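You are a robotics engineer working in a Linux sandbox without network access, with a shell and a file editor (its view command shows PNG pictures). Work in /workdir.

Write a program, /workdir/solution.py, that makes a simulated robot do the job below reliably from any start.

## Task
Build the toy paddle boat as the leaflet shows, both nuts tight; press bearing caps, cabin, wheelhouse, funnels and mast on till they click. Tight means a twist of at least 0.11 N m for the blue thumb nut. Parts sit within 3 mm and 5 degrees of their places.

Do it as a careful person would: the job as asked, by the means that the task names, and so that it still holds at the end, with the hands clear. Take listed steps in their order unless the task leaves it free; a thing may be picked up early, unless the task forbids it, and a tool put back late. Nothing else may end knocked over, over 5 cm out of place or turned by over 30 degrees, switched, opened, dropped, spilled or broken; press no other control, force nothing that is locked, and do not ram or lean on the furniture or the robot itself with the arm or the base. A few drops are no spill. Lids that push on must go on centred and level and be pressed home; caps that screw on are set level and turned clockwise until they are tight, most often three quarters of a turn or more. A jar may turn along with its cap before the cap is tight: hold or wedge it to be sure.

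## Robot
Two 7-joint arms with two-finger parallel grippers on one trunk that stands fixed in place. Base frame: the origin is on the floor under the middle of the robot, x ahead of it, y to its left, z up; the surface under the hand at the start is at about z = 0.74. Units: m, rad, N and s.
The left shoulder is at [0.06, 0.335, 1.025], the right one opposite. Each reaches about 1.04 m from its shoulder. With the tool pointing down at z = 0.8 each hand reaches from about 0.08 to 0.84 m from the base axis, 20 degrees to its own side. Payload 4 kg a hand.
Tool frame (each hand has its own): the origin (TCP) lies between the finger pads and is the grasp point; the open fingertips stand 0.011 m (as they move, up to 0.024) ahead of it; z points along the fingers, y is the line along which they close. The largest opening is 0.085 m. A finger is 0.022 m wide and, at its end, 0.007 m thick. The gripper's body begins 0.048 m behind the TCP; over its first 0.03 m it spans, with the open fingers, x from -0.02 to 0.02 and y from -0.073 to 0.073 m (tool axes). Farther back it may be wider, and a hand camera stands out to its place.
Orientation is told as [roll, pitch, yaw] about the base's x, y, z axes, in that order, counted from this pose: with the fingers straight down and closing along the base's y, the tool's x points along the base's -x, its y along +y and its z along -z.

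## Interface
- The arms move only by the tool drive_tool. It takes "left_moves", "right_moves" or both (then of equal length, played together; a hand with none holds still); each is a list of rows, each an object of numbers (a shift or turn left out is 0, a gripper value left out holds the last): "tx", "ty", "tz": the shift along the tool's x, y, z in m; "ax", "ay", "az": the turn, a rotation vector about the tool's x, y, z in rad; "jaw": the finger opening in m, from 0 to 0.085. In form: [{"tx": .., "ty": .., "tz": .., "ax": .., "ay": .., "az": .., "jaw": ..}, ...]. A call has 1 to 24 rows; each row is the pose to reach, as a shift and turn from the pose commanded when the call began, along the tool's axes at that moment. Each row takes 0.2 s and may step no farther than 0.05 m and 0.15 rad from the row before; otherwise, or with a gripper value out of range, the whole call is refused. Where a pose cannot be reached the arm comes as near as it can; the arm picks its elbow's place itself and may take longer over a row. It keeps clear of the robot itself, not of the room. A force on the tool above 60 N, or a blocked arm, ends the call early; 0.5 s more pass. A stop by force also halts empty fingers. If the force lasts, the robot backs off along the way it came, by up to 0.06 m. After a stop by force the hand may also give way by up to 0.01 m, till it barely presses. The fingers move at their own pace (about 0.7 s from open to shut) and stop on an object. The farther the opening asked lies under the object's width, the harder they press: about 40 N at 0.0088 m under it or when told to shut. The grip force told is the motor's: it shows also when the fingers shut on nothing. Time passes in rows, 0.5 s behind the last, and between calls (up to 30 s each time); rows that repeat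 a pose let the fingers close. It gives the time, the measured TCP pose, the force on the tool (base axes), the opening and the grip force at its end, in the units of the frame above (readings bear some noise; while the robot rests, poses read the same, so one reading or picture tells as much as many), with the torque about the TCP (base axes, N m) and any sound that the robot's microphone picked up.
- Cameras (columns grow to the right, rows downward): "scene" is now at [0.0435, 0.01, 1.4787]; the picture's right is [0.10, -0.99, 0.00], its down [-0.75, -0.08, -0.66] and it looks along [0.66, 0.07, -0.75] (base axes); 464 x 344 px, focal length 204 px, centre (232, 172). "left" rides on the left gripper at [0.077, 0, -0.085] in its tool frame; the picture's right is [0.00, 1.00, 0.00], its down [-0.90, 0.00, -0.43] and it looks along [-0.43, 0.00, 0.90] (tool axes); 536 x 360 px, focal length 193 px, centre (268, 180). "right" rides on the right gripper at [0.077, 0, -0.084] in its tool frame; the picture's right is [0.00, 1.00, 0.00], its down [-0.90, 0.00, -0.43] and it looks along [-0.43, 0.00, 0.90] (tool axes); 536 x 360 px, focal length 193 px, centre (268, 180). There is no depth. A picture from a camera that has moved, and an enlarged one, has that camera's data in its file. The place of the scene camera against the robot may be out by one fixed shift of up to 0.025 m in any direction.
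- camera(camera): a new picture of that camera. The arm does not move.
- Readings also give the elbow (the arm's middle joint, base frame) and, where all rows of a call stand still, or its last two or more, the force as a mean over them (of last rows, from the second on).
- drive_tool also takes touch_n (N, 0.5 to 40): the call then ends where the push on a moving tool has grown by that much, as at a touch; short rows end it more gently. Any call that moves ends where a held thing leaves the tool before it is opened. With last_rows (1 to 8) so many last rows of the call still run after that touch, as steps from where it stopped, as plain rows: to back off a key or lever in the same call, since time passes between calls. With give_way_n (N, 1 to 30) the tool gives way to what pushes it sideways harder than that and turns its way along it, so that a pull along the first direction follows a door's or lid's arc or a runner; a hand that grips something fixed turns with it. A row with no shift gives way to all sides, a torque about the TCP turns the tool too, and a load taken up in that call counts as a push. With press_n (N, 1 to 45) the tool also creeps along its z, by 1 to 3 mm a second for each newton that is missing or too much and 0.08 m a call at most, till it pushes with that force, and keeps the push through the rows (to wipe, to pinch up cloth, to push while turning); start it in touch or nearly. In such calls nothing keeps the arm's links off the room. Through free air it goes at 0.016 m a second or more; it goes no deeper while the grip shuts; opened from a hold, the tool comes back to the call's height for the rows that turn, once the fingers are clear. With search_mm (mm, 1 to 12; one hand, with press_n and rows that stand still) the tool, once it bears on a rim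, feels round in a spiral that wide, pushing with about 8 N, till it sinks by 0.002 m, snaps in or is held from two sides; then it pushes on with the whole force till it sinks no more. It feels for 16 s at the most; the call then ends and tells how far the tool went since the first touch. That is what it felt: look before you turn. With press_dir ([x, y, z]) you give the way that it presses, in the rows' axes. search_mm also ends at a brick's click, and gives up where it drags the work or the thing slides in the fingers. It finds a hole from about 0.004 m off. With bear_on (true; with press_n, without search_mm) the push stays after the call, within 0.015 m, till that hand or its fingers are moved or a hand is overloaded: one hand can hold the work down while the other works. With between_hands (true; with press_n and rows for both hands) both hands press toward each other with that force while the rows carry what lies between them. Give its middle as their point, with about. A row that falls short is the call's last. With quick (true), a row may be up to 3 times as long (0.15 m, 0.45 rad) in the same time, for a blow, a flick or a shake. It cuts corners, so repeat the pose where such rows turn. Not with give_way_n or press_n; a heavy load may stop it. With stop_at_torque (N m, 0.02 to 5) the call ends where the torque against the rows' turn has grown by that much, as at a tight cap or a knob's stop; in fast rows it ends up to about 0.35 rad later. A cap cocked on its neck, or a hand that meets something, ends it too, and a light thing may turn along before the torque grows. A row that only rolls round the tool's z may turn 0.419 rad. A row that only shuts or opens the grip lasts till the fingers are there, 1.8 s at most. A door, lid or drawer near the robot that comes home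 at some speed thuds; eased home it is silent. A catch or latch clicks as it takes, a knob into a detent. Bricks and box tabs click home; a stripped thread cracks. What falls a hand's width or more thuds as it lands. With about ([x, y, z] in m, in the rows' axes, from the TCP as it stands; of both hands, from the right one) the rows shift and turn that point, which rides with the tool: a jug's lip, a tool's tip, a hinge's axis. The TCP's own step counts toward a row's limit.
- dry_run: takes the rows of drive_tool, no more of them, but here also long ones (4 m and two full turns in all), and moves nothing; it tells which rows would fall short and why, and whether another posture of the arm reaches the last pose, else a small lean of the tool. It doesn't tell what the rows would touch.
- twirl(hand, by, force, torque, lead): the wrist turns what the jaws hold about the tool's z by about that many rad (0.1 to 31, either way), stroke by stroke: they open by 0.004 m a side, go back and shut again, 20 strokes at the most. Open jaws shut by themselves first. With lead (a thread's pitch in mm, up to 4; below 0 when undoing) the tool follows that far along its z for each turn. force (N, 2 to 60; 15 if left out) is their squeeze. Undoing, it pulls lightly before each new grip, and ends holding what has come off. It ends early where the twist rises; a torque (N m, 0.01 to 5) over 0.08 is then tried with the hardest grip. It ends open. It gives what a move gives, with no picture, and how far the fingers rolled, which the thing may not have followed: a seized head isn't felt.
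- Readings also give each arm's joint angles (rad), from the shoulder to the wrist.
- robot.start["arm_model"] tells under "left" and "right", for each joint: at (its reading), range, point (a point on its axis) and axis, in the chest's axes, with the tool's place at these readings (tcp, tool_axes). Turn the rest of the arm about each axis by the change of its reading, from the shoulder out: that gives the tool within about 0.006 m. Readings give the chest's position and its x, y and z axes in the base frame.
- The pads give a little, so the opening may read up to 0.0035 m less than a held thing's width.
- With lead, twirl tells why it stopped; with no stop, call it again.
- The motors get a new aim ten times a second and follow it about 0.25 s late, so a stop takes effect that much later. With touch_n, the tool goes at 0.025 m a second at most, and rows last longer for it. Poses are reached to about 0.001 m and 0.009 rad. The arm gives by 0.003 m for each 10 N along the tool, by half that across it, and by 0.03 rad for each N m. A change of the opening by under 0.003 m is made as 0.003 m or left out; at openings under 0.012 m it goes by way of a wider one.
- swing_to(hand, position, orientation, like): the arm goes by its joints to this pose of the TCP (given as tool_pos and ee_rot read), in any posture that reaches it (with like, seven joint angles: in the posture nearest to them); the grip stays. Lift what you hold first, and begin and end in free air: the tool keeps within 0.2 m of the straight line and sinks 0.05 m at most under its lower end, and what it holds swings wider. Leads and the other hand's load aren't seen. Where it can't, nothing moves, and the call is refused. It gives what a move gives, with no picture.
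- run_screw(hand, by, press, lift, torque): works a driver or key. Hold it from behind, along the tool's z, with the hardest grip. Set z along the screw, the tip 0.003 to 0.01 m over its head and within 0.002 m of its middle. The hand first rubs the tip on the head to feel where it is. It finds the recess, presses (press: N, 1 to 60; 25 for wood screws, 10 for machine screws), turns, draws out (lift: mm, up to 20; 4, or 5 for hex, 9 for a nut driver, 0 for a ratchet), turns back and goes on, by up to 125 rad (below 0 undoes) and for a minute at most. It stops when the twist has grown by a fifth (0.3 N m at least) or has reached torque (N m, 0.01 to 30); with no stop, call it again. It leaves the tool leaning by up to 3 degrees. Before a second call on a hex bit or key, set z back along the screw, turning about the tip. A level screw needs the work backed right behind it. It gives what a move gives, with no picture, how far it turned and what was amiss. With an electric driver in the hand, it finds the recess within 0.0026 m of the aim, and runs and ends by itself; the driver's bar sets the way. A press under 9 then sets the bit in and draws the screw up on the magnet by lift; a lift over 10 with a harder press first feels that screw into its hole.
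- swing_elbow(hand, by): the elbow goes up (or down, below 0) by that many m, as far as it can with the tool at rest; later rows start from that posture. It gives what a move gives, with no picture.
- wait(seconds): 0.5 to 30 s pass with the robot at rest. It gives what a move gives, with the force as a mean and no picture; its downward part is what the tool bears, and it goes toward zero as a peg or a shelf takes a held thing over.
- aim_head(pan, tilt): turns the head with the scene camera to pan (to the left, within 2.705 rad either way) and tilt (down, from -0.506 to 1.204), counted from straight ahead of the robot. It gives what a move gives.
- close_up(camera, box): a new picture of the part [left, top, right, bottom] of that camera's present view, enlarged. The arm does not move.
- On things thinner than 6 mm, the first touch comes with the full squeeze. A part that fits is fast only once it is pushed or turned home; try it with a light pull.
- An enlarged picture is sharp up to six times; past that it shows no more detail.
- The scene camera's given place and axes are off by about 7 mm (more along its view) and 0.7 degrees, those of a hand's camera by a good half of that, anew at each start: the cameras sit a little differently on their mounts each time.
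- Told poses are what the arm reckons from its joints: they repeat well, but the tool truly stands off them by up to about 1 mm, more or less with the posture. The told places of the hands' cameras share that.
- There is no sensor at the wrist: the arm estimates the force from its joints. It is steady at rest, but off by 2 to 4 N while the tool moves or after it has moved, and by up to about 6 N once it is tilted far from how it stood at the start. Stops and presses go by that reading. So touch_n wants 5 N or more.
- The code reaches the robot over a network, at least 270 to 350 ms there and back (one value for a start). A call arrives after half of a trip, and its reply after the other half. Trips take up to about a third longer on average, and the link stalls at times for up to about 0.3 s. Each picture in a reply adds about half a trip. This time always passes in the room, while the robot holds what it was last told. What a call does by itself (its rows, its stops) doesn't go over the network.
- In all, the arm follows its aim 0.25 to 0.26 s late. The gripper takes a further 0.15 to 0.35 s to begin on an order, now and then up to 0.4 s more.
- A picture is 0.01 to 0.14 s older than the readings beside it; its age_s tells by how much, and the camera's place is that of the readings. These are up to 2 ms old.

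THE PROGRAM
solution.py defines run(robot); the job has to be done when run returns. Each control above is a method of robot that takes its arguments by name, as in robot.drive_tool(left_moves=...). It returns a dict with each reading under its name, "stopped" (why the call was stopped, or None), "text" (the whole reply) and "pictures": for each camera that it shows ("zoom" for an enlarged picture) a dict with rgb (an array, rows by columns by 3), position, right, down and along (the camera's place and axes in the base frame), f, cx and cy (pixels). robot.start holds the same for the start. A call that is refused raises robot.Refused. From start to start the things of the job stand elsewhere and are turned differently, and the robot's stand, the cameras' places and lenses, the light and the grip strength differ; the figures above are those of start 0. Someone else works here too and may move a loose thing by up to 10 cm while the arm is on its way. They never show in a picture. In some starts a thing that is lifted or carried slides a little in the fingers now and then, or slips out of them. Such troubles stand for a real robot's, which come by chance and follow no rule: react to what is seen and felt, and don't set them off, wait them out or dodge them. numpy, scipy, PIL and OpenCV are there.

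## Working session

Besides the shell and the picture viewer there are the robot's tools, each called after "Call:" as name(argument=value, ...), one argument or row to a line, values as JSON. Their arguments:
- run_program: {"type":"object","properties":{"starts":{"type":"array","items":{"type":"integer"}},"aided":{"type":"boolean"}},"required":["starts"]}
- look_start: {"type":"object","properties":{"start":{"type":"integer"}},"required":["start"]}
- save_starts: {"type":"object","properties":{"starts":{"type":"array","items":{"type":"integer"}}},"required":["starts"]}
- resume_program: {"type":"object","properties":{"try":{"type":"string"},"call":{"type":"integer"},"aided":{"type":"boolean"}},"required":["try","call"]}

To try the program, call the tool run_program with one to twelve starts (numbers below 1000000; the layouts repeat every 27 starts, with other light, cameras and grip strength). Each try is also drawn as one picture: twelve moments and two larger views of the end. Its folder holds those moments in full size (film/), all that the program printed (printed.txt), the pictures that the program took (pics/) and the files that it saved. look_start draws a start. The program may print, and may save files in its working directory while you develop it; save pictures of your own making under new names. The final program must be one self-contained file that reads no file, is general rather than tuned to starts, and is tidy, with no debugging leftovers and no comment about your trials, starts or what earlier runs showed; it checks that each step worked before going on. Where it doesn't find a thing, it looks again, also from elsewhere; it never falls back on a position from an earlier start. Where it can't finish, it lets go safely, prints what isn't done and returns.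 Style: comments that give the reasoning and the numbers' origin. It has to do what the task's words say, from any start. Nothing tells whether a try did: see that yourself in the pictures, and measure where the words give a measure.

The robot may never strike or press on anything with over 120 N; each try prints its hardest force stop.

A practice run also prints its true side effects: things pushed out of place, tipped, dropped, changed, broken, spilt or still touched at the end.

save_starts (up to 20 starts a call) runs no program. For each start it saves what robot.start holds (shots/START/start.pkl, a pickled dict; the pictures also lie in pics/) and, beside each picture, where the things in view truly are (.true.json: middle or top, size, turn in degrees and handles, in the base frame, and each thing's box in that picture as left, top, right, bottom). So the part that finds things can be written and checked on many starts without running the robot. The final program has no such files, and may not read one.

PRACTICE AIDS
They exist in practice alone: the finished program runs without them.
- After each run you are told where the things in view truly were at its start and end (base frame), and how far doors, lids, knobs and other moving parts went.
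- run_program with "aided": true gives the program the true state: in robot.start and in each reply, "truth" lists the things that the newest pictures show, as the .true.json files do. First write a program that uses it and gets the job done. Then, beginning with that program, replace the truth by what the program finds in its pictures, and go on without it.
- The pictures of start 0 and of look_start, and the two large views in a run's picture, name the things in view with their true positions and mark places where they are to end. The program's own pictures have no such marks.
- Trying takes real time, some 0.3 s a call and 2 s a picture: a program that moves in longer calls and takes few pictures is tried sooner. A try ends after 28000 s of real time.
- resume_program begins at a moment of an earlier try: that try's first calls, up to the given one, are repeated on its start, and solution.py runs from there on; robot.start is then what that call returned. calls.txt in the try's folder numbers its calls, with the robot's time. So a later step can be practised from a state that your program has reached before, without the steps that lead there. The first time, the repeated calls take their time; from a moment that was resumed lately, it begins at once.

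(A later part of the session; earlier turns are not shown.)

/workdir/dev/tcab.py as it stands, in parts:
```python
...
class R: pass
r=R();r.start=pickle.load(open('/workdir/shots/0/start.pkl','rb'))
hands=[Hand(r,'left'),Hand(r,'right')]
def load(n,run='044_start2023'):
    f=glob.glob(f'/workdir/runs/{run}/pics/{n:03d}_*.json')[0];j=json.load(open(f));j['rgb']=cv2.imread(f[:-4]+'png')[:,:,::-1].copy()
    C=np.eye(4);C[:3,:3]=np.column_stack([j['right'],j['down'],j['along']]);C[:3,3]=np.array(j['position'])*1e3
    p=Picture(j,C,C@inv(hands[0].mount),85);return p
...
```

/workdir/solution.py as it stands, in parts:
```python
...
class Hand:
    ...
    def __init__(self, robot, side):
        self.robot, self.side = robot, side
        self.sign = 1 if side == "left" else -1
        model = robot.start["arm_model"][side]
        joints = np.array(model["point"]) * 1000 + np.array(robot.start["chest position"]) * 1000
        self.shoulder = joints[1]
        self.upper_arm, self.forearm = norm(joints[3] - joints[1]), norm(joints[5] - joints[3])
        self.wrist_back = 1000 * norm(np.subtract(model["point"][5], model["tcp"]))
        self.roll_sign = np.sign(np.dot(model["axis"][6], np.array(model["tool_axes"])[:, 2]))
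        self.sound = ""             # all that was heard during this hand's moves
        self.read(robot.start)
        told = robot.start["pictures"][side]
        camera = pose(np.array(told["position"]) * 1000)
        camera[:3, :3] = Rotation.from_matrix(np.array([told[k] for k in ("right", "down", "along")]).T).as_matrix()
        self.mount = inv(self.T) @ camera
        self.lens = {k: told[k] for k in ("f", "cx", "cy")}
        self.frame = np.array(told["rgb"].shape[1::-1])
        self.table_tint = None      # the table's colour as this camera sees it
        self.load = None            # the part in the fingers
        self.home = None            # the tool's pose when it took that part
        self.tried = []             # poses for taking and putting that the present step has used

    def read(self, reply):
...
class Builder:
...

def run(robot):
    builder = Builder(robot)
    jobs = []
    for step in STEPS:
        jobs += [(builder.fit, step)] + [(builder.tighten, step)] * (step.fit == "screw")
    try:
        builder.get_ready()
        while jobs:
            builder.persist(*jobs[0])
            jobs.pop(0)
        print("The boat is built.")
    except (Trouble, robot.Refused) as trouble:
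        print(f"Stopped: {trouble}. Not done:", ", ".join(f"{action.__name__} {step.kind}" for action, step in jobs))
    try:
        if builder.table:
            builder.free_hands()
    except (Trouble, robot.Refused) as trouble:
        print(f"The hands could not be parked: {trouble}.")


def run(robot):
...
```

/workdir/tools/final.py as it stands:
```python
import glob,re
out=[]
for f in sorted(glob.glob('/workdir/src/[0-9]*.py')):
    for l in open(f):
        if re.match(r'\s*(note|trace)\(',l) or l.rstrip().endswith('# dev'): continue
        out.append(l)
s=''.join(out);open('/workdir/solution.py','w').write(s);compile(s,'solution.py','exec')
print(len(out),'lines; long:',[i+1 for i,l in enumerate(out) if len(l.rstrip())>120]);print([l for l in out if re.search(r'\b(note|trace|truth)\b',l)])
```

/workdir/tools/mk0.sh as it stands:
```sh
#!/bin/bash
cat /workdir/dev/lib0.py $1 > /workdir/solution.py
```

```bash
cd /workdir && sed -n 985,1012p /tmp/final_v11.py && python3 - <<'E'
import pickle
s=open('runs/046_start2023/solution.py').read()
st=pickle.load(open('shots/0/start.pkl','rb'))
s=s.replace("""def run(robot):
    b = Builder(robot)
""","""def run(robot):
    robot.start["pictures"] = {side: robot.camera(camera=side)["pictures"][side] for side in ("left", "right")}
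    robot.start.setdefault("arm_model", %r)
    b = Builder(robot)
""" % (st["arm_model"],))
open('solution.py','w').write(s);compile(s,'s','exec')
E
tail -48 solution.py | cut -c1-160 | head -12
```

```text
        joints = np.array(model["point"]) * 1000 + np.array(robot.start["chest position"]) * 1000
        self.shoulder = joints[1]
        self.upper_arm, self.forearm = norm(joints[3] - joints[1]), norm(joints[5] - joints[3])
        self.wrist_back = 1000 * norm(np.subtract(model["point"][5], model["tcp"]))
        self.roll_sign = np.sign(np.dot(model["axis"][6], np.array(model["tool_axes"])[:, 2]))
        self.sound = ""             # all that was heard during this hand's moves
        self.read(robot.start)
        told = robot.start["pictures"][side]
        camera = pose(np.array(told["position"]) * 1000)
        camera[:3, :3] = Rotation.from_matrix(np.array([told[k] for k in ("right", "down", "along")]).T).as_matrix()
        self.mount = inv(self.T) @ camera
        self.lens = {k: told[k] for k in ("f", "cx", "cy")}
        self.frame = np.array(told["rgb"].shape[1::-1])
        self.table_tint = None      # the table's colour as this camera sees it
        self.load = None            # the part in the fingers
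        self.home = None            # the tool's pose when it took that part
        self.tried = []             # poses for taking and putting that the present step has used

    def read(self, reply):
        side = self.side
        self.T = pose(np.array(reply[side + "_tool_pos"]) * 1000)
        self.T[:3, :3] = Rotation.from_euler("xyz", reply[side + "_ee_rot"]).as_matrix() @ np.diag([-1, 1, -1])
        self.aim = self.T
        self.width = reply[side + "_width"] * 1000
        self.squeeze = reply[side + "_grasp_force"]
        self.joints = np.array(reply[side + "_joint angles"])
        self.stopped = reply["stopped"]
        self.sound += str(reply.get("heard", ""))
    except (Trouble, robot.Refused) as trouble:
        print(f"Stopped: {trouble}. Not done:", ", ".join(f"{action.__name__} {step.kind}" for action, step in jobs))
    try:
        if builder.table:
            builder.free_hands()
    except (Trouble, robot.Refused) as trouble:
        print(f"The hands could not be parked: {trouble}.")


def run(robot):
    robot.start["pictures"] = {side: robot.camera(camera=side)["pictures"][side] for side in ("left", "right")}
    robot.start.setdefault("arm_model", {'left': {'at': [-0.08622, 0.56339, -0.70983, 1.4275, 0.37228, 1.28352, 2.49041], 'range': [[-3.05433, 3.05433], [-2.199
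```

Call:
resume_program(
  try="044_start2023",
  call=398,
)

```text
start 2023: the program ran to its end; ended at 2011 s after 375 calls; force stops 0; side effects: none; picture: runs/047_start2023/film.png
truly, at the start (base frame, m): red boat hull middle [0.737, 0.077, 0.767], turned -119.0 degrees; steel ballast weight middle [0.575, 0.202, 0.75], turned -79.0 degrees; steel ballast weight middle [0.609, 0.295, 0.75], turned -105.0 degrees; orange float block middle [0.627, 0.406, 0.754], turned -58.0 degrees; yellow paddle wheel middle [0.711, 0.301, 0.766], turned -81.0 degrees; cream deck middle [0.851, -0.195, 0.747], turned -68.0 degrees; green sailor middle [0.674, -0.204, 0.758], turned -108.0 degrees; purple sailor middle [0.56, -0.141, 0.758], turned -59.0 degrees; orange life ring middle [0.611, -0.109, 0.745], turned -87.0 degrees; black bearing cap middle [0.566, 0.321, 0.746], turned -67.0 degrees; blue thumb nut middle [0.577, -0.026, 0.749], turned -102.0 degrees; blue thumb nut middle [0.668, -0.1, 0.749], turned -127.0 degrees; white cabin middle [0.816, 0.309, 0.761], turned -74.0 degrees; blue wheelhouse middle [0.897, 0.338, 0.757], turned -133.0 degrees; red funnel middle [0.569, -0.206, 0.759], turned -99.0 degrees; red funnel middle [0.728, -0.331, 0.759], turned -128.0 degrees
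truly, at the end (base frame, m): red boat hull middle [0.638, 0.128, 0.767], turned -120.0 degrees; yellow paddle wheel middle [0.695, 0.226, 0.771], turned 60.0 degrees; cream deck middle [0.626, 0.104, 0.785], turned -120.0 degrees; green sailor middle [0.591, 0.106, 0.8], turned -62.0 degrees; purple sailor middle [0.645, 0.075, 0.8], turned -135.0 degrees; orange life ring middle [0.59, 0.041, 0.787], turned -57.0 degrees; black bearing cap middle [0.665, 0.244, 0.784], turned -120.0 degrees; black bearing cap middle [0.725, 0.209, 0.784], turned -120.0 degrees; blue thumb nut middle [0.607, 0.072, 0.791], turned -25.0 degrees; blue thumb nut middle [0.669, 0.181, 0.791], turned -59.0 degrees; white cabin middle [0.642, 0.133, 0.804], turned -120.0 degrees; blue wheelhouse middle [0.633, 0.117, 0.834], turned -120.0 degrees; red funnel middle [0.665, 0.144, 0.835], turned -24.0 degrees; red funnel middle [0.641, 0.158, 0.835], turned -128.0 degrees; yellow mast middle [0.635, 0.121, 0.867], turned -45.0 degrees
relocate cabin [896. 302. 785.] [-0.08 -0.5  -0.86] w 51.9 give 0.0 axis [ 0.5   0.27 -0.83]
   -> [ 636. -101.  783.] [-0.03  0.01 -1.  ]
relocate cabin [ 636. -101.  783.] [-0.03  0.01 -1.  ] w 51.9 give 0.0 axis [ 0.45 -0.27 -0.85]
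   -> [ 640. -121.  774.] [-1.    0.01  0.  ]
relocate cabin [ 640. -121.  774.] [-1.    0.01  0.  ] w 51.9 give 0.0 axis [ 0.07 -0.29 -0.96]
trouble the right hand was stopped: stopped in row 13 (right hand): the held thing left the tool; the commanded pose is now the measured one
relocate cabin [ 738. -105.  783.] [ 0.01 -0.   -1.  ] w 67.9 give 0.0 axis [ 0.46 -0.25 -0.85]
   -> [ 639. -121.  766.] [0. 1. 0.]
relocate cabin [ 639. -121.  766.] [0. 1. 0.] w 67.9 give 0.0 axis [ 0.08 -0.29 -0.96]
   -> [735. -20. 740.] [0. 0. 1.]
skew plan True
relocate wheelhouse [920. 352. 740.] [-0. -0.  1.] w 31.9 give 12.8 axis [ 0.55 -0.15 -0.83]
   -> [ 685. -159.  740.] [0. 0. 1.]
done
```

```bash
cd /workdir && cp /tmp/final_v10.py solution.py
```

```text
(no output)
```

```bash
cd /workdir && python3 tools/final.py && cmp solution.py /tmp/final_v11.py && rm -rf /tmp/src_v11 && cp -r src /tmp/src_v11 && diff /tmp/final_v9.py solution.py
```

```text
2054 lines; long: []
[]
1316c1316
<             if abs(y @ up) > 0.5:
---
>             if abs(y @ up) > 0.68:      # the hand leans with the part, by up to 43 degrees
1338c1338
<     """Holds like pinch_holds', but at any heading, for a part that lies caged in or on the boat.
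---
>     """Holds like pinch_holds', but at any heading, for a part that is caged in the boat or lies far out.
1344c1344
<     for at, yaw, tilt, ahead, deep in product(spots, ROUND, (0, 0.3, -0.3), (0, 6, -6), (2, 7)):
---
>     for at, yaw, tilt, ahead, deep in product(spots, ROUND, (0, 0.3, -0.3, 0.6), (0, 6, -6), (2, 7)):
1353,1354c1353,1356
<                 hold = inv(thing.T) @ tips @ pose((0, (low + high) / 2, -tip_ahead(width)))
<                 yield Pinch(1, width, apply(inv(thing.T), at), give=0.4 * width), hold, thing.T[2, :3], tilt, bite
---
>                 T = tips @ pose((0, (low + high) / 2, -tip_ahead(width)))
>                 if hand_points(T, width)[:, 2].min() > TABLE_Z + 1.2:
>                     pinch = Pinch(1, width, apply(inv(thing.T), at), give=0.4 * width)
>                     yield pinch, inv(thing.T) @ T, thing.T[2, :3], tilt, bite
1743c1745
<         self.travel(hand, shifted(T, (0, 0, 12)))
---
>         self.travel(hand, shifted(T, (0, 0, 30)))       # it may have slid down in the fingers by most of its height
1879c1881,1882
<             hand.move(shifted(T, (0, 0, 20)), jaw=grip.width + 10)
---
>             # At this opening the fingers' corners reach 23 mm out; the cabin's block is 25 mm from the stern's stud.
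>             hand.move(shifted(T, (0, 0, 20)), jaw=grip.width + 5)
1957c1960,1963
<             choices = product(loose, [pinch_holds]) if on_table else product([thing], [pinch_holds, skew_holds])
---
>             by_boat = on_table and cKDTree(self.boat.points).query(thing.points)[0].min() < 100
>             choices = [(t, pinch_holds) for t in (loose if on_table else [thing])]
>             if not by_boat:     # there it is surer to slide the boat out of the way
>                 choices.append((thing, skew_holds))
1961c1967
<                 if on_table:        # the boat may be what is in the way
---
>                 if by_boat:
```

Call:
run_program(
  starts=[3022,3000,3004,3008,3012,3014,3016,3010,2998,3017,3019,3021],
  aided=false,
)

```text
start 3022: the program ran to its end; ended at 1276 s after 495 calls; force stops 0; side effects: none; picture: runs/048_start3022/film.png
truly, at the start (base frame, m): red boat hull middle [0.737, 0.077, 0.767], turned -119.0 degrees; steel ballast weight middle [0.575, 0.202, 0.75], turned -79.0 degrees; steel ballast weight middle [0.609, 0.296, 0.75], turned -105.0 degrees; orange float block middle [0.627, 0.406, 0.754], turned -58.0 degrees; yellow paddle wheel middle [0.711, 0.301, 0.766], turned -81.0 degrees; cream deck middle [0.851, -0.195, 0.747], turned -68.0 degrees; green sailor middle [0.674, -0.204, 0.758], turned -108.0 degrees; purple sailor middle [0.56, -0.14, 0.758], turned -59.0 degrees; orange life ring middle [0.611, -0.109, 0.745], turned -87.0 degrees; black bearing cap middle [0.566, 0.322, 0.746], turned -67.0 degrees; black bearing cap middle [0.698, 0.417, 0.746], turned -91.0 degrees; blue thumb nut middle [0.577, -0.026, 0.749], turned -102.0 degrees; blue thumb nut middle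 [0.668, -0.1, 0.749], turned -127.0 degrees; white cabin middle [0.816, 0.309, 0.761], turned -74.0 degrees; blue wheelhouse middle [0.897, 0.338, 0.757], turned -133.0 degrees; red funnel middle [0.569, -0.206, 0.759], turned -99.0 degrees
truly, at the end (base frame, m): red boat hull middle [0.637, 0.126, 0.767], turned -120.0 degrees; steel ballast weight middle [0.641, 0.087, 0.754], turned -78.0 degrees; steel ballast weight middle [0.602, 0.109, 0.754], turned -149.0 degrees; orange float block middle [0.647, 0.142, 0.758], turned 60.0 degrees; yellow paddle wheel middle [0.694, 0.225, 0.771], turned 60.0 degrees; cream deck middle [0.623, 0.102, 0.785], turned -120.0 degrees; green sailor middle [0.589, 0.104, 0.8], turned -62.0 degrees; purple sailor middle [0.643, 0.073, 0.8], turned -134.0 degrees; orange life ring middle [0.588, 0.039, 0.787], turned -56.0 degrees; black bearing cap middle [0.663, 0.242, 0.784], turned -120.0 degrees; black bearing cap middle [0.724, 0.208, 0.784], turned -120.0 degrees; blue thumb nut middle [0.606, 0.07, 0.791], turned -28.0 degrees; blue thumb nut middle [0.668, 0.18, 0.791], turned -87.0 degrees; white cabin middle [0.64, 0.131, 0.804], turned -120.0 degrees; blue wheelhouse middle [0.631, 0.115, 0.834], turned -120.0 degrees; red funnel middle [0.663, 0.142, 0.835], turned -24.0 degrees
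The boat is built.

start 3000: the program ran to its end; ended at 1365 s after 537 calls; force stops 0; side effects: none; picture: runs/048_start3000/film.png
truly, at the start (base frame, m): red boat hull middle [0.699, 0.085, 0.767], turned -79.0 degrees; steel ballast weight middle [0.558, 0.145, 0.75], turned -74.0 degrees; steel ballast weight middle [0.596, 0.228, 0.75], turned -88.0 degrees; orange float block middle [0.576, 0.415, 0.754], turned -109.0 degrees; yellow paddle wheel middle [0.717, 0.287, 0.766], turned -86.0 degrees; cream deck middle [0.821, -0.189, 0.747], turned -96.0 degrees; green sailor middle [0.719, -0.24, 0.758], turned -126.0 degrees; purple sailor middle [0.636, -0.183, 0.758], turned -89.0 degrees; orange life ring middle [0.591, -0.101, 0.745], turned -124.0 degrees; black bearing cap middle [0.688, 0.422, 0.746], turned -90.0 degrees; black bearing cap middle [0.726, 0.357, 0.746], turned -68.0 degrees; blue thumb nut middle [0.714, -0.148, 0.749], turned -92.0 degrees; blue thumb nut middle [0.673, -0.145, 0.749], turned -93.0 degrees; white cabin middle [0.812, 0.315, 0.761], turned -108.0 degrees; blue wheelhouse middle [0.751, 0.448, 0.757], turned -97.0 degrees; red funnel middle [0.655, -0.223, 0.759], turned -88.0 degrees
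truly, at the end (base frame, m): red boat hull middle [0.669, 0.076, 0.767], turned -106.0 degrees; yellow paddle wheel middle [0.7, 0.186, 0.771], turned 74.0 degrees; cream deck middle [0.662, 0.05, 0.785], turned -106.0 degrees; green sailor middle [0.628, 0.044, 0.8], turned -67.0 degrees; purple sailor middle [0.688, 0.026, 0.8], turned -15.0 degrees; orange life ring middle [0.643, -0.02, 0.787], turned -110.0 degrees; black bearing cap middle [0.734, 0.176, 0.784], turned -106.0 degrees; black bearing cap middle [0.667, 0.195, 0.784], turned -106.0 degrees; blue thumb nut middle [0.651, 0.015, 0.791], turned -75.0 degrees; blue thumb nut middle [0.686, 0.136, 0.791], turned 142.0 degrees; white cabin middle [0.671, 0.082, 0.804], turned -106.0 degrees; blue wheelhouse middle [0.666, 0.065, 0.834], turned -106.0 degrees; red funnel middle [0.664, 0.106, 0.835], turned -74.0 degrees; red funnel middle [0.691, 0.099, 0.835], turned 5.0 degrees; yellow mast middle [0.667, 0.069, 0.867], turned -44.0 degrees
Trouble with the nut: the fingers did not close on the nut.
The boat is built.

start 3004: the program ran to its end; ended at 1307 s after 508 calls; force stops 0; side effects: none; picture: runs/048_start3004/film.png
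truly, at the start (base frame, m): red boat hull middle [0.744, 0.059, 0.767], turned -82.0 degrees; steel ballast weight middle [0.561, 0.22, 0.75], turned -60.0 degrees; steel ballast weight middle [0.567, 0.315, 0.75], turned -57.0 degrees; orange float block middle [0.615, 0.44, 0.754], turned -109.0 degrees; yellow paddle wheel middle [0.683, 0.258, 0.766], turned -76.0 degrees; cream deck middle [0.819, -0.26, 0.747], turned -87.0 degrees; green sailor middle [0.697, -0.197, 0.758], turned -87.0 degrees; purple sailor middle [0.61, -0.179, 0.758], turned -100.0 degrees; orange life ring middle [0.637, -0.078, 0.745], turned -103.0 degrees; black bearing cap middle [0.644, 0.336, 0.746], turned -88.0 degrees; blue thumb nut middle [0.605, -0.007, 0.749], turned -57.0 degrees; blue thumb nut middle [0.585, -0.082, 0.749], turned -87.0 degrees; white cabin middle [0.794, 0.3, 0.761], turned -72.0 degrees; blue wheelhouse middle [0.848, 0.399, 0.757], turned -74.0 degrees; red funnel middle [0.694, -0.248, 0.759], turned -97.0 degrees; red funnel middle [0.657, -0.354, 0.759], turned -62.0 degrees
truly, at the end (base frame, m): red boat hull middle [0.694, 0.019, 0.767], turned -75.0 degrees; steel ballast weight middle [0.724, -0.006, 0.754], turned -59.0 degrees; steel ballast weight middle [0.681, -0.018, 0.754], turned -41.0 degrees; orange float block middle [0.69, 0.036, 0.758], turned 105.0 degrees; yellow paddle wheel middle [0.665, 0.129, 0.771], turned -75.0 degrees; cream deck middle [0.701, -0.006, 0.785], turned -75.0 degrees; green sailor middle [0.675, -0.03, 0.8], turned -27.0 degrees; purple sailor middle [0.735, -0.013, 0.8], turned -115.0 degrees; orange life ring middle [0.72, -0.076, 0.787], turned -59.0 degrees; black bearing cap middle [0.631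, 0.12, 0.784], turned -75.0 degrees; black bearing cap middle [0.698, 0.138, 0.784], turned -75.0 degrees; blue thumb nut middle [0.71, -0.043, 0.791], turned -75.0 degrees; blue thumb nut middle [0.678, 0.079, 0.791], turned -101.0 degrees; white cabin middle [0.693, 0.026, 0.803], turned -75.0 degrees; blue wheelhouse middle [0.698, 0.009, 0.834], turned -75.0 degrees; red funnel middle [0.701, 0.05, 0.835], turned -38.0 degrees
The boat is built.

start 3008: the program ran to its end; ended at 1287 s after 503 calls; force stops 0; side effects: none; picture: runs/048_start3008/film.png
truly, at the start (base frame, m): red boat hull middle [0.698, 0.057, 0.767], turned -116.0 degrees; steel ballast weight middle [0.607, 0.241, 0.75], turned -86.0 degrees; steel ballast weight middle [0.626, 0.353, 0.75], turned -90.0 degrees; orange float block middle [0.707, 0.461, 0.754], turned -67.0 degrees; yellow paddle wheel middle [0.736, 0.296, 0.766], turned -98.0 degrees; cream deck middle [0.809, -0.242, 0.747], turned -92.0 degrees; green sailor middle [0.59, -0.207, 0.758], turned -106.0 degrees; purple sailor middle [0.711, -0.258, 0.758], turned -83.0 degrees; orange life ring middle [0.593, -0.162, 0.745], turned -90.0 degrees; black bearing cap middle [0.584, 0.363, 0.746], turned -55.0 degrees; black bearing cap middle [0.855, 0.401, 0.746], turned -116.0 degrees; blue thumb nut middle [0.701, -0.142, 0.749], turned -108.0 degrees; blue thumb nut middle [0.711, -0.219, 0.749], turned -100.0 degrees; white cabin middle [0.856, 0.241, 0.761], turned -59.0 degrees; blue wheelhouse middle [0.872, 0.349, 0.757], turned -97.0 degrees; red funnel middle [0.658, -0.174, 0.759], turned -119.0 degrees
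truly, at the end (base frame, m): red boat hull middle [0.661, 0.056, 0.767], turned -118.0 degrees; steel ballast weight middle [0.627, 0.038, 0.754], turned -113.0 degrees; steel ballast weight middle [0.666, 0.018, 0.754], turned -103.0 degrees; orange float block middle [0.67, 0.072, 0.758], turned 62.0 degrees; yellow paddle wheel middle [0.714, 0.157, 0.771], turned -118.0 degrees; cream deck middle [0.648, 0.033, 0.785], turned -118.0 degrees; green sailor middle [0.613, 0.034, 0.8], turned -103.0 degrees; purple sailor middle [0.668, 0.005, 0.8], turned 25.0 degrees; orange life ring middle [0.615, -0.031, 0.787], turned -57.0 degrees; black bearing cap middle [0.745, 0.141, 0.784], turned -118.0 degrees; black bearing cap middle [0.683, 0.174, 0.784], turned -118.0 degrees; blue thumb nut middle [0.631, 0.0, 0.791], turned -94.0 degrees; blue thumb nut middle [0.69, 0.111, 0.791], turned 33.0 degrees; white cabin middle [0.664, 0.063, 0.804], turned -118.0 degrees; blue wheelhouse middle [0.655, 0.047, 0.834], turned -118.0 degrees; red funnel middle [0.686, 0.075, 0.835], turned -101.0 degrees
The boat is built.

start 3012: the program ran to its end; ended at 1416 s after 560 calls; force stops 0; side effects: none; picture: runs/048_start3012/film.png
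truly, at the start (base frame, m): red boat hull middle [0.701, 0.086, 0.767], turned -95.0 degrees; steel ballast weight middle [0.568, 0.271, 0.75], turned -106.0 degrees; steel ballast weight middle [0.591, 0.323, 0.75], turned -124.0 degrees; orange float block middle [0.615, 0.392, 0.754], turned -46.0 degrees; yellow paddle wheel middle [0.673, 0.28, 0.766], turned -83.0 degrees; cream deck middle [0.792, -0.184, 0.747], turned -92.0 degrees; green sailor middle [0.666, -0.146, 0.758], turned -79.0 degrees; purple sailor middle [0.64, -0.243, 0.758], turned -55.0 degrees; orange life ring middle [0.597, -0.053, 0.745], turned -106.0 degrees; black bearing cap middle [0.683, 0.36, 0.746], turned -102.0 degrees; black bearing cap middle [0.756, 0.271, 0.746], turned -57.0 degrees; blue thumb nut middle [0.654, -0.092, 0.749], turned -64.0 degrees; blue thumb nut middle [0.568, -0.181, 0.749], turned -65.0 degrees; white cabin middle [0.82, 0.314, 0.761], turned -80.0 degrees; blue wheelhouse middle [0.748, 0.463, 0.757], turned -114.0 degrees; red funnel middle [0.652, -0.294, 0.759], turned -121.0 degrees
truly, at the end (base frame, m): red boat hull middle [0.661, 0.027, 0.767], turned -72.0 degrees; yellow paddle wheel middle [0.627, 0.135, 0.771], turned -72.0 degrees; cream deck middle [0.67, 0.0, 0.785], turned -73.0 degrees; green sailor middle [0.645, -0.025, 0.8], turned -2.0 degrees; purple sailor middle [0.704, -0.006, 0.8], turned -84.0 degrees; orange life ring middle [0.692, -0.07, 0.787], turned -59.0 degrees; black bearing cap middle [0.66, 0.146, 0.784], turned -72.0 degrees; black bearing cap middle [0.593, 0.125, 0.784], turned -72.0 degrees; blue thumb nut middle [0.642, 0.086, 0.791], turned -48.0 degrees; blue thumb nut middle [0.681, -0.034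, 0.791], turned -16.0 degrees; white cabin middle [0.66, 0.032, 0.804], turned -73.0 degrees; blue wheelhouse middle [0.665, 0.015, 0.834], turned -73.0 degrees; red funnel middle [0.667, 0.056, 0.835], turned -118.0 degrees; red funnel middle [0.64, 0.048, 0.835], turned -87.0 degrees; yellow mast middle [0.664, 0.018, 0.867], turned 11.0 degrees
Trouble with the nut: the fingers met something on their way down to the nut.
The boat is built.

start 3014: the program ran to its end; ended at 1372 s after 541 calls; force stops 0; side effects: none; picture: runs/048_start3014/film.png
truly, at the start (base frame, m): red boat hull middle [0.694, 0.085, 0.767], turned -118.0 degrees; steel ballast weight middle [0.586, 0.278, 0.75], turned -59.0 degrees; steel ballast weight middle [0.617, 0.332, 0.75], turned -96.0 degrees; orange float block middle [0.614, 0.464, 0.754], turned -98.0 degrees; yellow paddle wheel middle [0.748, 0.313, 0.766], turned -81.0 degrees; cream deck middle [0.855, -0.231, 0.747], turned -94.0 degrees; green sailor middle [0.59, -0.192, 0.758], turned -97.0 degrees; purple sailor middle [0.569, -0.271, 0.758], turned -97.0 degrees; orange life ring middle [0.68, -0.141, 0.745], turned -107.0 degrees; black bearing cap middle [0.622, 0.397, 0.746], turned -59.0 degrees; black bearing cap middle [0.819, 0.268, 0.746], turned -105.0 degrees; blue thumb nut middle [0.735, -0.087, 0.749], turned -77.0 degrees; blue thumb nut middle [0.774, -0.203, 0.749], turned -97.0 degrees; white cabin middle [0.882, 0.249, 0.761], turned -95.0 degrees; blue wheelhouse middle [0.717, 0.439, 0.757], turned -88.0 degrees; red funnel middle [0.697, -0.261, 0.759], turned -69.0 degrees
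truly, at the end (base frame, m): red boat hull middle [0.669, 0.066, 0.767], turned -118.0 degrees; steel ballast weight middle [0.635, 0.048, 0.754], turned -102.0 degrees; steel ballast weight middle [0.673, 0.027, 0.754], turned -110.0 degrees; orange float block middle [0.677, 0.082, 0.758], turned 62.0 degrees; yellow paddle wheel middle [0.723, 0.167, 0.771], turned 62.0 degrees; cream deck middle [0.656, 0.041, 0.785], turned -118.0 degrees; green sailor middle [0.621, 0.042, 0.8], turned -50.0 degrees; purple sailor middle [0.676, 0.013, 0.8], turned -35.0 degrees; orange life ring middle [0.622, -0.022, 0.787], turned -75.0 degrees; black bearing cap middle [0.753, 0.15, 0.784], turned -118.0 degrees; black bearing cap middle [0.692, 0.183, 0.784], turned -118.0 degrees; blue thumb nut middle [0.638, 0.01, 0.791], turned -61.0 degrees; blue thumb nut middle [0.698, 0.121, 0.791], turned -61.0 degrees; white cabin middle [0.672, 0.071, 0.804], turned -118.0 degrees; blue wheelhouse middle [0.663, 0.055, 0.834], turned -118.0 degrees; red funnel middle [0.694, 0.083, 0.835], turned -21.0 degrees
Trouble with the float: the left hand was stopped: stopped in row 7 (left hand): the held thing left the tool; the commanded pose is now the measured one.
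The boat is built.

start 3016: the program ran to its end; ended at 1384 s after 553 calls; force stops 0; side effects: none; picture: runs/048_start3016/film.png
truly, at the start (base frame, m): red boat hull middle [0.72, 0.041, 0.767], turned -95.0 degrees; steel ballast weight middle [0.599, 0.268, 0.75], turned -85.0 degrees; steel ballast weight middle [0.58, 0.332, 0.75], turned -90.0 degrees; orange float block middle [0.626, 0.459, 0.754], turned -70.0 degrees; yellow paddle wheel middle [0.743, 0.248, 0.766], turned -124.0 degrees; cream deck middle [0.78, -0.246, 0.747], turned -91.0 degrees; green sailor middle [0.654, -0.137, 0.758], turned -96.0 degrees; purple sailor middle [0.578, -0.187, 0.758], turned -80.0 degrees; orange life ring middle [0.567, -0.029, 0.745], turned -96.0 degrees; black bearing cap middle [0.63, 0.321, 0.746], turned -58.0 degrees; black bearing cap middle [0.747, 0.429, 0.746], turned -72.0 degrees; blue thumb nut middle [0.821, -0.056, 0.749], turned -64.0 degrees; blue thumb nut middle [0.69, -0.235, 0.749], turned -64.0 degrees; white cabin middle [0.855, 0.292, 0.761], turned -74.0 degrees; blue wheelhouse middle [0.82, 0.448, 0.757], turned -128.0 degrees; red funnel middle [0.654, -0.184, 0.759], turned -118.0 degrees
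truly, at the end (base frame, m): red boat hull middle [0.681, 0.036, 0.767], turned -100.0 degrees; yellow paddle wheel middle [0.7, 0.148, 0.771], turned 80.0 degrees; cream deck middle [0.677, 0.01, 0.785], turned -100.0 degrees; green sailor middle [0.644, 0.0, 0.8], turned -76.0 degrees; purple sailor middle [0.705, -0.01, 0.8], turned -29.0 degrees; orange life ring middle [0.665, -0.062, 0.787], turned -75.0 degrees; black bearing cap middle [0.666, 0.155, 0.784], turned -100.0 degrees; black bearing cap middle [0.735, 0.143, 0.784], turned -100.0 degrees; blue thumb nut middle [0.692, 0.097, 0.791], turned -16.0 degrees; blue thumb nut middle [0.671, -0.027, 0.791], turned -9.0 degrees; white cabin middle [0.682, 0.043, 0.804], turned -100.0 degrees; blue wheelhouse middle [0.679, 0.025, 0.834], turned -100.0 degrees; red funnel middle [0.7, 0.061, 0.835], turned -68.0 degrees; red funnel middle [0.672, 0.066, 0.835], turned -80.0 degrees; yellow mast middle [0.68, 0.029, 0.867], turned -59.0 degrees
Trouble with the nut: the fingers met something on their way down to the nut.
The boat is built.

start 3010: the program ran to its end; ended at 1341 s after 530 calls; force stops 0; side effects: none; picture: runs/048_start3010/film.png
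truly, at the start (base frame, m): red boat hull middle [0.719, 0.082, 0.767], turned -97.0 degrees; steel ballast weight middle [0.568, 0.181, 0.75], turned -106.0 degrees; steel ballast weight middle [0.614, 0.284, 0.75], turned -122.0 degrees; orange float block middle [0.655, 0.46, 0.754], turned -100.0 degrees; yellow paddle wheel middle [0.727, 0.282, 0.766], turned -94.0 degrees; cream deck middle [0.811, -0.238, 0.747], turned -84.0 degrees; green sailor middle [0.589, -0.215, 0.758], turned -92.0 degrees; purple sailor middle [0.584, -0.26, 0.758], turned -109.0 degrees; orange life ring middle [0.564, -0.137, 0.745], turned -83.0 degrees; black bearing cap middle [0.672, 0.387, 0.746], turned -89.0 degrees; black bearing cap middle [0.606, 0.343, 0.746], turned -57.0 degrees; blue thumb nut middle [0.71, -0.124, 0.749], turned -99.0 degrees; blue thumb nut middle [0.651, -0.211, 0.749], turned -85.0 degrees; white cabin middle [0.826, 0.329, 0.761], turned -91.0 degrees; blue wheelhouse middle [0.795, 0.442, 0.757], turned -120.0 degrees; red funnel middle [0.721, -0.257, 0.759], turned -57.0 degrees
truly, at the end (base frame, m): red boat hull middle [0.667, 0.05, 0.767], turned -107.0 degrees; steel ballast weight middle [0.678, 0.013, 0.754], turned -92.0 degrees; steel ballast weight middle [0.637, 0.026, 0.754], turned 175.0 degrees; orange float block middle [0.672, 0.066, 0.758], turned 73.0 degrees; yellow paddle wheel middle [0.698, 0.159, 0.771], turned 73.0 degrees; cream deck middle [0.659, 0.023, 0.785], turned -107.0 degrees; green sailor middle [0.625, 0.017, 0.8], turned -33.0 degrees; purple sailor middle [0.684, 0.0, 0.8], turned -66.0 degrees; orange life ring middle [0.638, -0.045, 0.787], turned -55.0 degrees; black bearing cap middle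 [0.733, 0.149, 0.784], turned -107.0 degrees; black bearing cap middle [0.666, 0.169, 0.784], turned -107.0 degrees; blue thumb nut middle [0.648, -0.011, 0.791], turned -74.0 degrees; blue thumb nut middle [0.684, 0.109, 0.791], turned -43.0 degrees; white cabin middle [0.669, 0.055, 0.804], turned -107.0 degrees; blue wheelhouse middle [0.664, 0.038, 0.834], turned -106.0 degrees; red funnel middle [0.688, 0.071, 0.835], turned 0.0 degrees
Trouble with the weight: the fingers did not close on the weight.
The boat is built.

start 2998: the program ran to its end; ended at 1346 s after 510 calls; force stops 0; side effects: none; picture: runs/048_start2998/film.png
truly, at the start (base frame, m): red boat hull middle [0.71, 0.067, 0.767], turned -114.0 degrees; steel ballast weight middle [0.573, 0.233, 0.75], turned -85.0 degrees; steel ballast weight middle [0.579, 0.319, 0.75], turned -113.0 degrees; orange float block middle [0.631, 0.367, 0.754], turned -100.0 degrees; yellow paddle wheel middle [0.741, 0.287, 0.766], turned -103.0 degrees; cream deck middle [0.799, -0.234, 0.747], turned -101.0 degrees; green sailor middle [0.662, -0.143, 0.758], turned -84.0 degrees; purple sailor middle [0.701, -0.274, 0.758], turned -96.0 degrees; orange life ring middle [0.572, -0.03, 0.745], turned -68.0 degrees; black bearing cap middle [0.699, 0.407, 0.746], turned -87.0 degrees; black bearing cap middle [0.67, 0.272, 0.746], turned -102.0 degrees; blue thumb nut middle [0.704, -0.125, 0.749], turned -76.0 degrees; blue thumb nut middle [0.67, -0.184, 0.749], turned -115.0 degrees; white cabin middle [0.856, 0.287, 0.761], turned -97.0 degrees; blue wheelhouse middle [0.778, 0.394, 0.757], turned -101.0 degrees; red funnel middle [0.645, -0.28, 0.759], turned -86.0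 degrees
truly, at the end (base frame, m): red boat hull middle [0.672, 0.05, 0.767], turned -87.0 degrees; steel ballast weight middle [0.651, 0.017, 0.754], turned -82.0 degrees; steel ballast weight middle [0.695, 0.019, 0.754], turned -96.0 degrees; orange float block middle [0.67, 0.068, 0.758], turned 93.0 degrees; yellow paddle wheel middle [0.665, 0.164, 0.771], turned 93.0 degrees; cream deck middle [0.674, 0.023, 0.785], turned -87.0 degrees; green sailor middle [0.644, 0.006, 0.8], turned -5.0 degrees; purple sailor middle [0.706, 0.009, 0.8], turned -47.0 degrees; orange life ring middle [0.678, -0.049, 0.787], turned -34.0 degrees; black bearing cap middle [0.7, 0.166, 0.784], turned -87.0 degrees; black bearing cap middle [0.63, 0.162, 0.784], turned -87.0 degrees; blue thumb nut middle [0.675, -0.014, 0.791], turned -55.0 degrees; blue thumb nut middle [0.668, 0.112, 0.791], turned -106.0 degrees; white cabin middle [0.672, 0.057, 0.804], turned -87.0 degrees; blue wheelhouse middle [0.673, 0.039, 0.834], turned -86.0 degrees; red funnel middle [0.656, 0.077, 0.835], turned -83.0 degrees
The boat is built.

start 3017: the program ran to its end; ended at 1586 s after 564 calls; force stops 0; side effects: boat keeper0 on the floor; picture: runs/048_start3017/film.png
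truly, at the start (base frame, m): red boat hull middle [0.683, 0.084, 0.767], turned -59.0 degrees; steel ballast weight middle [0.61, 0.286, 0.75], turned -83.0 degrees; steel ballast weight middle [0.591, 0.334, 0.75], turned -107.0 degrees; orange float block middle [0.613, 0.425, 0.754], turned -48.0 degrees; yellow paddle wheel middle [0.698, 0.298, 0.766], turned -120.0 degrees; cream deck middle [0.814, -0.225, 0.747], turned -87.0 degrees; green sailor middle [0.655, -0.239, 0.758], turned -114.0 degrees; purple sailor middle [0.589, -0.212, 0.758], turned -75.0 degrees; orange life ring middle [0.581, -0.099, 0.745], turned -99.0 degrees; black bearing cap middle [0.779, 0.367, 0.746], turned -83.0 degrees; black bearing cap middle [0.671, 0.43, 0.746], turned -47.0 degrees; blue thumb nut middle [0.653, -0.158, 0.749], turned -109.0 degrees; blue thumb nut middle [0.696, -0.174, 0.749], turned -61.0 degrees; white cabin middle [0.846, 0.272, 0.761], turned -84.0 degrees; red funnel middle [0.724, -0.274, 0.759], turned -111.0 degrees; red funnel middle [0.708, -0.234, 0.759], turned -83.0 degrees
truly, at the end (base frame, m): red boat hull middle [0.633, 0.034, 0.767], turned -60.0 degrees; steel ballast weight middle [0.668, 0.017, 0.754], turned -22.0 degrees; steel ballast weight middle [0.629, -0.004, 0.754], turned -63.0 degrees; orange float block middle [0.624, 0.05, 0.758], turned -60.0 degrees; yellow paddle wheel middle [0.575, 0.133, 0.771], turned 120.0 degrees; cream deck middle [0.814, -0.225, 0.747], turned -87.0 degrees; green sailor middle [0.655, -0.239, 0.758], turned -114.0 degrees; purple sailor middle [0.589, -0.212, 0.758], turned -75.0 degrees; orange life ring middle [0.581, -0.099, 0.745], turned -99.0 degrees; black bearing cap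 middle [0.605, 0.15, 0.784], turned -60.0 degrees; blue thumb nut middle [0.653, -0.158, 0.749], turned -109.0 degrees; blue thumb nut middle [0.696, -0.174, 0.749], turned -61.0 degrees; white cabin middle [0.846, 0.272, 0.761], turned -84.0 degrees; blue wheelhouse middle [0.754, 0.463, 0.757], turned -69.0 degrees; red funnel middle [0.724, -0.274, 0.759], turned -111.0 degrees; red funnel middle [0.708, -0.234, 0.759], turned -83.0 degrees
Trouble with the weight: the fingers did not close on the weight.
Trouble with the cap: the left hand was stopped: stopped in row 7 (left hand): the held thing left the tool; the commanded pose is now the measured one.
Trouble with the cap: no hand can get the cap out and upright.
Trouble with the cap: no hand can get the cap out and upright.
Trouble with the cap: no hand can get the cap out and upright.
Trouble with the cap: no hand can get the cap out and upright.
Trouble with the cap: no hand can get the cap out and upright.
Trouble with the cap: no hand can get the cap out and upright.
Trouble with the cap: no hand can get the cap out and upright.
Stopped: the cap could not be fitted. Not done: fit cap, fit deck, fit nut, tighten nut, fit nut, tighten nut, fit purple sailor, fit green sailor, fit ring, fit cabin, fit wheelhouse, fit funnel, fit funnel, fit mast

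start 3019: the program ran to its end; ended at 1817 s after 738 calls; force stops 0; side effects: none; picture: runs/048_start3019/film.png
truly, at the start (base frame, m): red boat hull middle [0.671, 0.06, 0.767], turned -67.0 degrees; steel ballast weight middle [0.619, 0.284, 0.75], turned -110.0 degrees; steel ballast weight middle [0.571, 0.257, 0.75], turned -67.0 degrees; orange float block middle [0.697, 0.448, 0.754], turned -69.0 degrees; yellow paddle wheel middle [0.73, 0.27, 0.766], turned -108.0 degrees; cream deck middle [0.859, -0.238, 0.747], turned -107.0 degrees; green sailor middle [0.596, -0.187, 0.758], turned -87.0 degrees; purple sailor middle [0.693, -0.195, 0.758], turned -88.0 degrees; orange life ring middle [0.602, -0.137, 0.745], turned -81.0 degrees; black bearing cap middle [0.666, 0.382, 0.746], turned -95.0 degrees; black bearing cap middle [0.82, 0.321, 0.746], turned -97.0 degrees; blue thumb nut middle [0.718, -0.151, 0.749], turned -68.0 degrees; blue thumb nut middle [0.663, -0.118, 0.749], turned -110.0 degrees; white cabin middle [0.855, 0.238, 0.761], turned -45.0 degrees; blue wheelhouse middle [0.857, 0.387, 0.757], turned -95.0 degrees; red funnel middle [0.754, -0.204, 0.759], turned -85.0 degrees
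truly, at the end (base frame, m): red boat hull middle [0.632, -0.006, 0.767], turned -51.0 degrees; yellow paddle wheel middle [0.562, 0.083, 0.771], turned 128.0 degrees; cream deck middle [0.65, -0.028, 0.785], turned -51.0 degrees; green sailor middle [0.636, -0.06, 0.8], turned -168.0 degrees; purple sailor middle [0.684, -0.021, 0.8], turned -154.0 degrees; orange life ring middle [0.696, -0.084, 0.787], turned -117.0 degrees; black bearing cap middle [0.588, 0.104, 0.784], turned -51.0 degrees; black bearing cap middle [0.534, 0.061, 0.784], turned -51.0 degrees; blue thumb nut middle [0.672, -0.056, 0.791], turned 1.0 degrees; blue thumb nut middle [0.593, 0.042, 0.791], turned -106.0 degrees; white cabin middle [0.629, -0.002, 0.804], turned -51.0 degrees; blue wheelhouse middle [0.64, -0.016, 0.834], turned -51.0 degrees; red funnel middle [0.627, 0.023, 0.835], turned -120.0 degrees; red funnel middle [0.605, 0.005, 0.835], turned -73.0 degrees; yellow mast middle [0.638, -0.013, 0.867], turned -157.0 degrees
Trouble with the purple sailor: the right hand was stopped: stopped in row 5 (right hand): the held thing left the tool; the commanded pose is now the measured one.
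Trouble with the purple sailor: the left hand was stopped: stopped in row 5 (left hand): the held thing left the tool; the commanded pose is now the measured one.
Trouble with the purple sailor: the fingers met something on their way down to the purple sailor.
Trouble with the purple sailor: no hand can get the purple sailor out and upright.
The boat is built.

start 3021: the program ran to its end; ended at 1250 s after 495 calls; force stops 0; side effects: none; picture: runs/048_start3021/film.png
truly, at the start (base frame, m): red boat hull middle [0.731, 0.049, 0.767], turned -105.0 degrees; steel ballast weight middle [0.593, 0.281, 0.75], turned -93.0 degrees; steel ballast weight middle [0.623, 0.329, 0.75], turned -80.0 degrees; orange float block middle [0.608, 0.444, 0.754], turned -106.0 degrees; yellow paddle wheel middle [0.763, 0.289, 0.766], turned -107.0 degrees; cream deck middle [0.788, -0.28, 0.747], turned -87.0 degrees; green sailor middle [0.718, -0.138, 0.758], turned -105.0 degrees; purple sailor middle [0.63, -0.265, 0.758], turned -102.0 degrees; orange life ring middle [0.612, -0.118, 0.745], turned -96.0 degrees; black bearing cap middle [0.688, 0.417, 0.746], turned -60.0 degrees; black bearing cap middle [0.749, 0.427, 0.746], turned -87.0 degrees; blue thumb nut middle [0.654, -0.172, 0.749], turned -75.0 degrees; blue thumb nut middle [0.67, -0.129, 0.749], turned -113.0 degrees; white cabin middle [0.868, 0.274, 0.761], turned -102.0 degrees; blue wheelhouse middle [0.839, 0.378, 0.757], turned -92.0 degrees; red funnel middle [0.694, -0.25, 0.759], turned -99.0 degrees
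truly, at the end (base frame, m): red boat hull middle [0.658, 0.069, 0.767], turned -106.0 degrees; steel ballast weight middle [0.628, 0.044, 0.754], turned -124.0 degrees; steel ballast weight middle [0.671, 0.032, 0.754], turned -81.0 degrees; orange float block middle [0.663, 0.086, 0.758], turned 74.0 degrees; yellow paddle wheel middle [0.69, 0.179, 0.771], turned -107.0 degrees; cream deck middle [0.651, 0.042, 0.785], turned -106.0 degrees; green sailor middle [0.617, 0.036, 0.8], turned -46.0 degrees; purple sailor middle [0.676, 0.018, 0.8], turned -43.0 degrees; orange life ring middle [0.631, -0.028, 0.787], turned -83.0 degrees; black bearing cap middle [0.656, 0.188, 0.784], turned -106.0 degrees; black bearing cap middle [0.724, 0.169, 0.784], turned -106.0 degrees; blue thumb nut middle [0.64, 0.007, 0.791], turned -46.0 degrees; blue thumb nut middle [0.675, 0.128, 0.791], turned -171.0 degrees; white cabin middle [0.66, 0.074, 0.804], turned -106.0 degrees; blue wheelhouse middle [0.655, 0.056, 0.834], turned -106.0 degrees; red funnel middle [0.68, 0.09, 0.835], turned -56.0 degrees
The boat is built.
```

```bash
cd /workdir; for s in 3017 3012 3016; do echo == $s; grep "camera\|twirl" runs/048_start$s/calls.txt | head -24 | tr '\n' ';'; echo; ls runs/048_start$s/pics | grep -E "(left|right|scene).png" | head -24 | tr '\n' ' '; echo; done; cat > tools/sheet.py <<'E'
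import cv2,numpy as np,glob,os,sys
run,lo,hi,out=sys.argv[1],int(sys.argv[2]),int(sys.argv[3]),sys.argv[4];cols=5;size=(380,270)
ims=[]
for f in sorted(glob.glob(f'/workdir/runs/{run}/pics/*.png')):
    n=int(os.path.basename(f).split('_')[0])
    if lo<=n<=hi:
        im=cv2.resize(cv2.imread(f),size);cv2.putText(im,os.path.basename(f),(4,20),0,.6,(0,255,255),2);ims.append(im)
while len(ims)%cols: ims.append(ims[0]*0)
cv2.imwrite(f'/workdir/view/{out}.png',np.vstack([np.hstack(ims[i:i+cols]) for i in range(0,len(ims),cols)]))
E
```

```text
== 3017
10 15.8 s camera;20 31.5 s camera;24 48.8 s camera;28 57.6 s camera;33 72.1 s camera;81 169.8 s camera;85 180.9 s camera;90 198.4 s camera;211 446.8 s camera;215 455.3 s camera;220 471.5 s camera;226 498.8 s camera;233 524.5 s camera;239 535.2 s camera;266 638.4 s camera;270 647.2 s camera;275 664.0 s camera;281 688.9 s camera;288 715.6 s camera;294 726.8 s camera;321 829.1 s camera;325 837.3 s camera;330 852.9 s camera;336 876.9 s camera;
000_left.png 000_right.png 000_scene.png 012_left.png 024_right.png 030_left.png 035_left.png 041_right.png 101_left.png 106_left.png 112_right.png 245_left.png 249_left.png 255_right.png 262_right.png 270_left.png 276_left.png 306_left.png 310_left.png 316_right.png 322_right.png 330_left.png 336_left.png 366_left.png 
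== 3012
10 15.7 s camera;20 31.8 s camera;24 48.8 s camera;28 57.9 s camera;33 72.7 s camera;39 87.3 s camera;241 527.2 s twirl;246 598.1 s twirl;251 649.4 s twirl;256 667.7 s twirl;302 821.3 s twirl;307 892.1 s twirl;312 914.1 s twirl;327 939.7 s camera;331 946.3 s camera;336 959.5 s camera;342 969.3 s camera;357 1033.1 s twirl;363 1055.8 s twirl;
000_left.png 000_right.png 000_scene.png 012_left.png 025_right.png 031_left.png 036_left.png 043_right.png 052_right.png 376_left.png 380_left.png 385_right.png 391_right.png 
== 3016
10 15.7 s camera;20 31.9 s camera;24 48.6 s camera;28 56.1 s camera;33 68.2 s camera;39 86.3 s camera;246 535.5 s twirl;251 605.6 s twirl;256 656.3 s twirl;261 674.7 s twirl;297 803.5 s twirl;302 876.2 s twirl;317 904.9 s camera;321 910.7 s camera;326 920.7 s camera;332 935.5 s camera;356 1020.6 s twirl;362 1044.6 s twirl;
000_left.png 000_right.png 000_scene.png 012_left.png 025_right.png 031_left.png 036_left.png 042_right.png 051_right.png 364_left.png 368_left.png 373_right.png 380_right.png 
```

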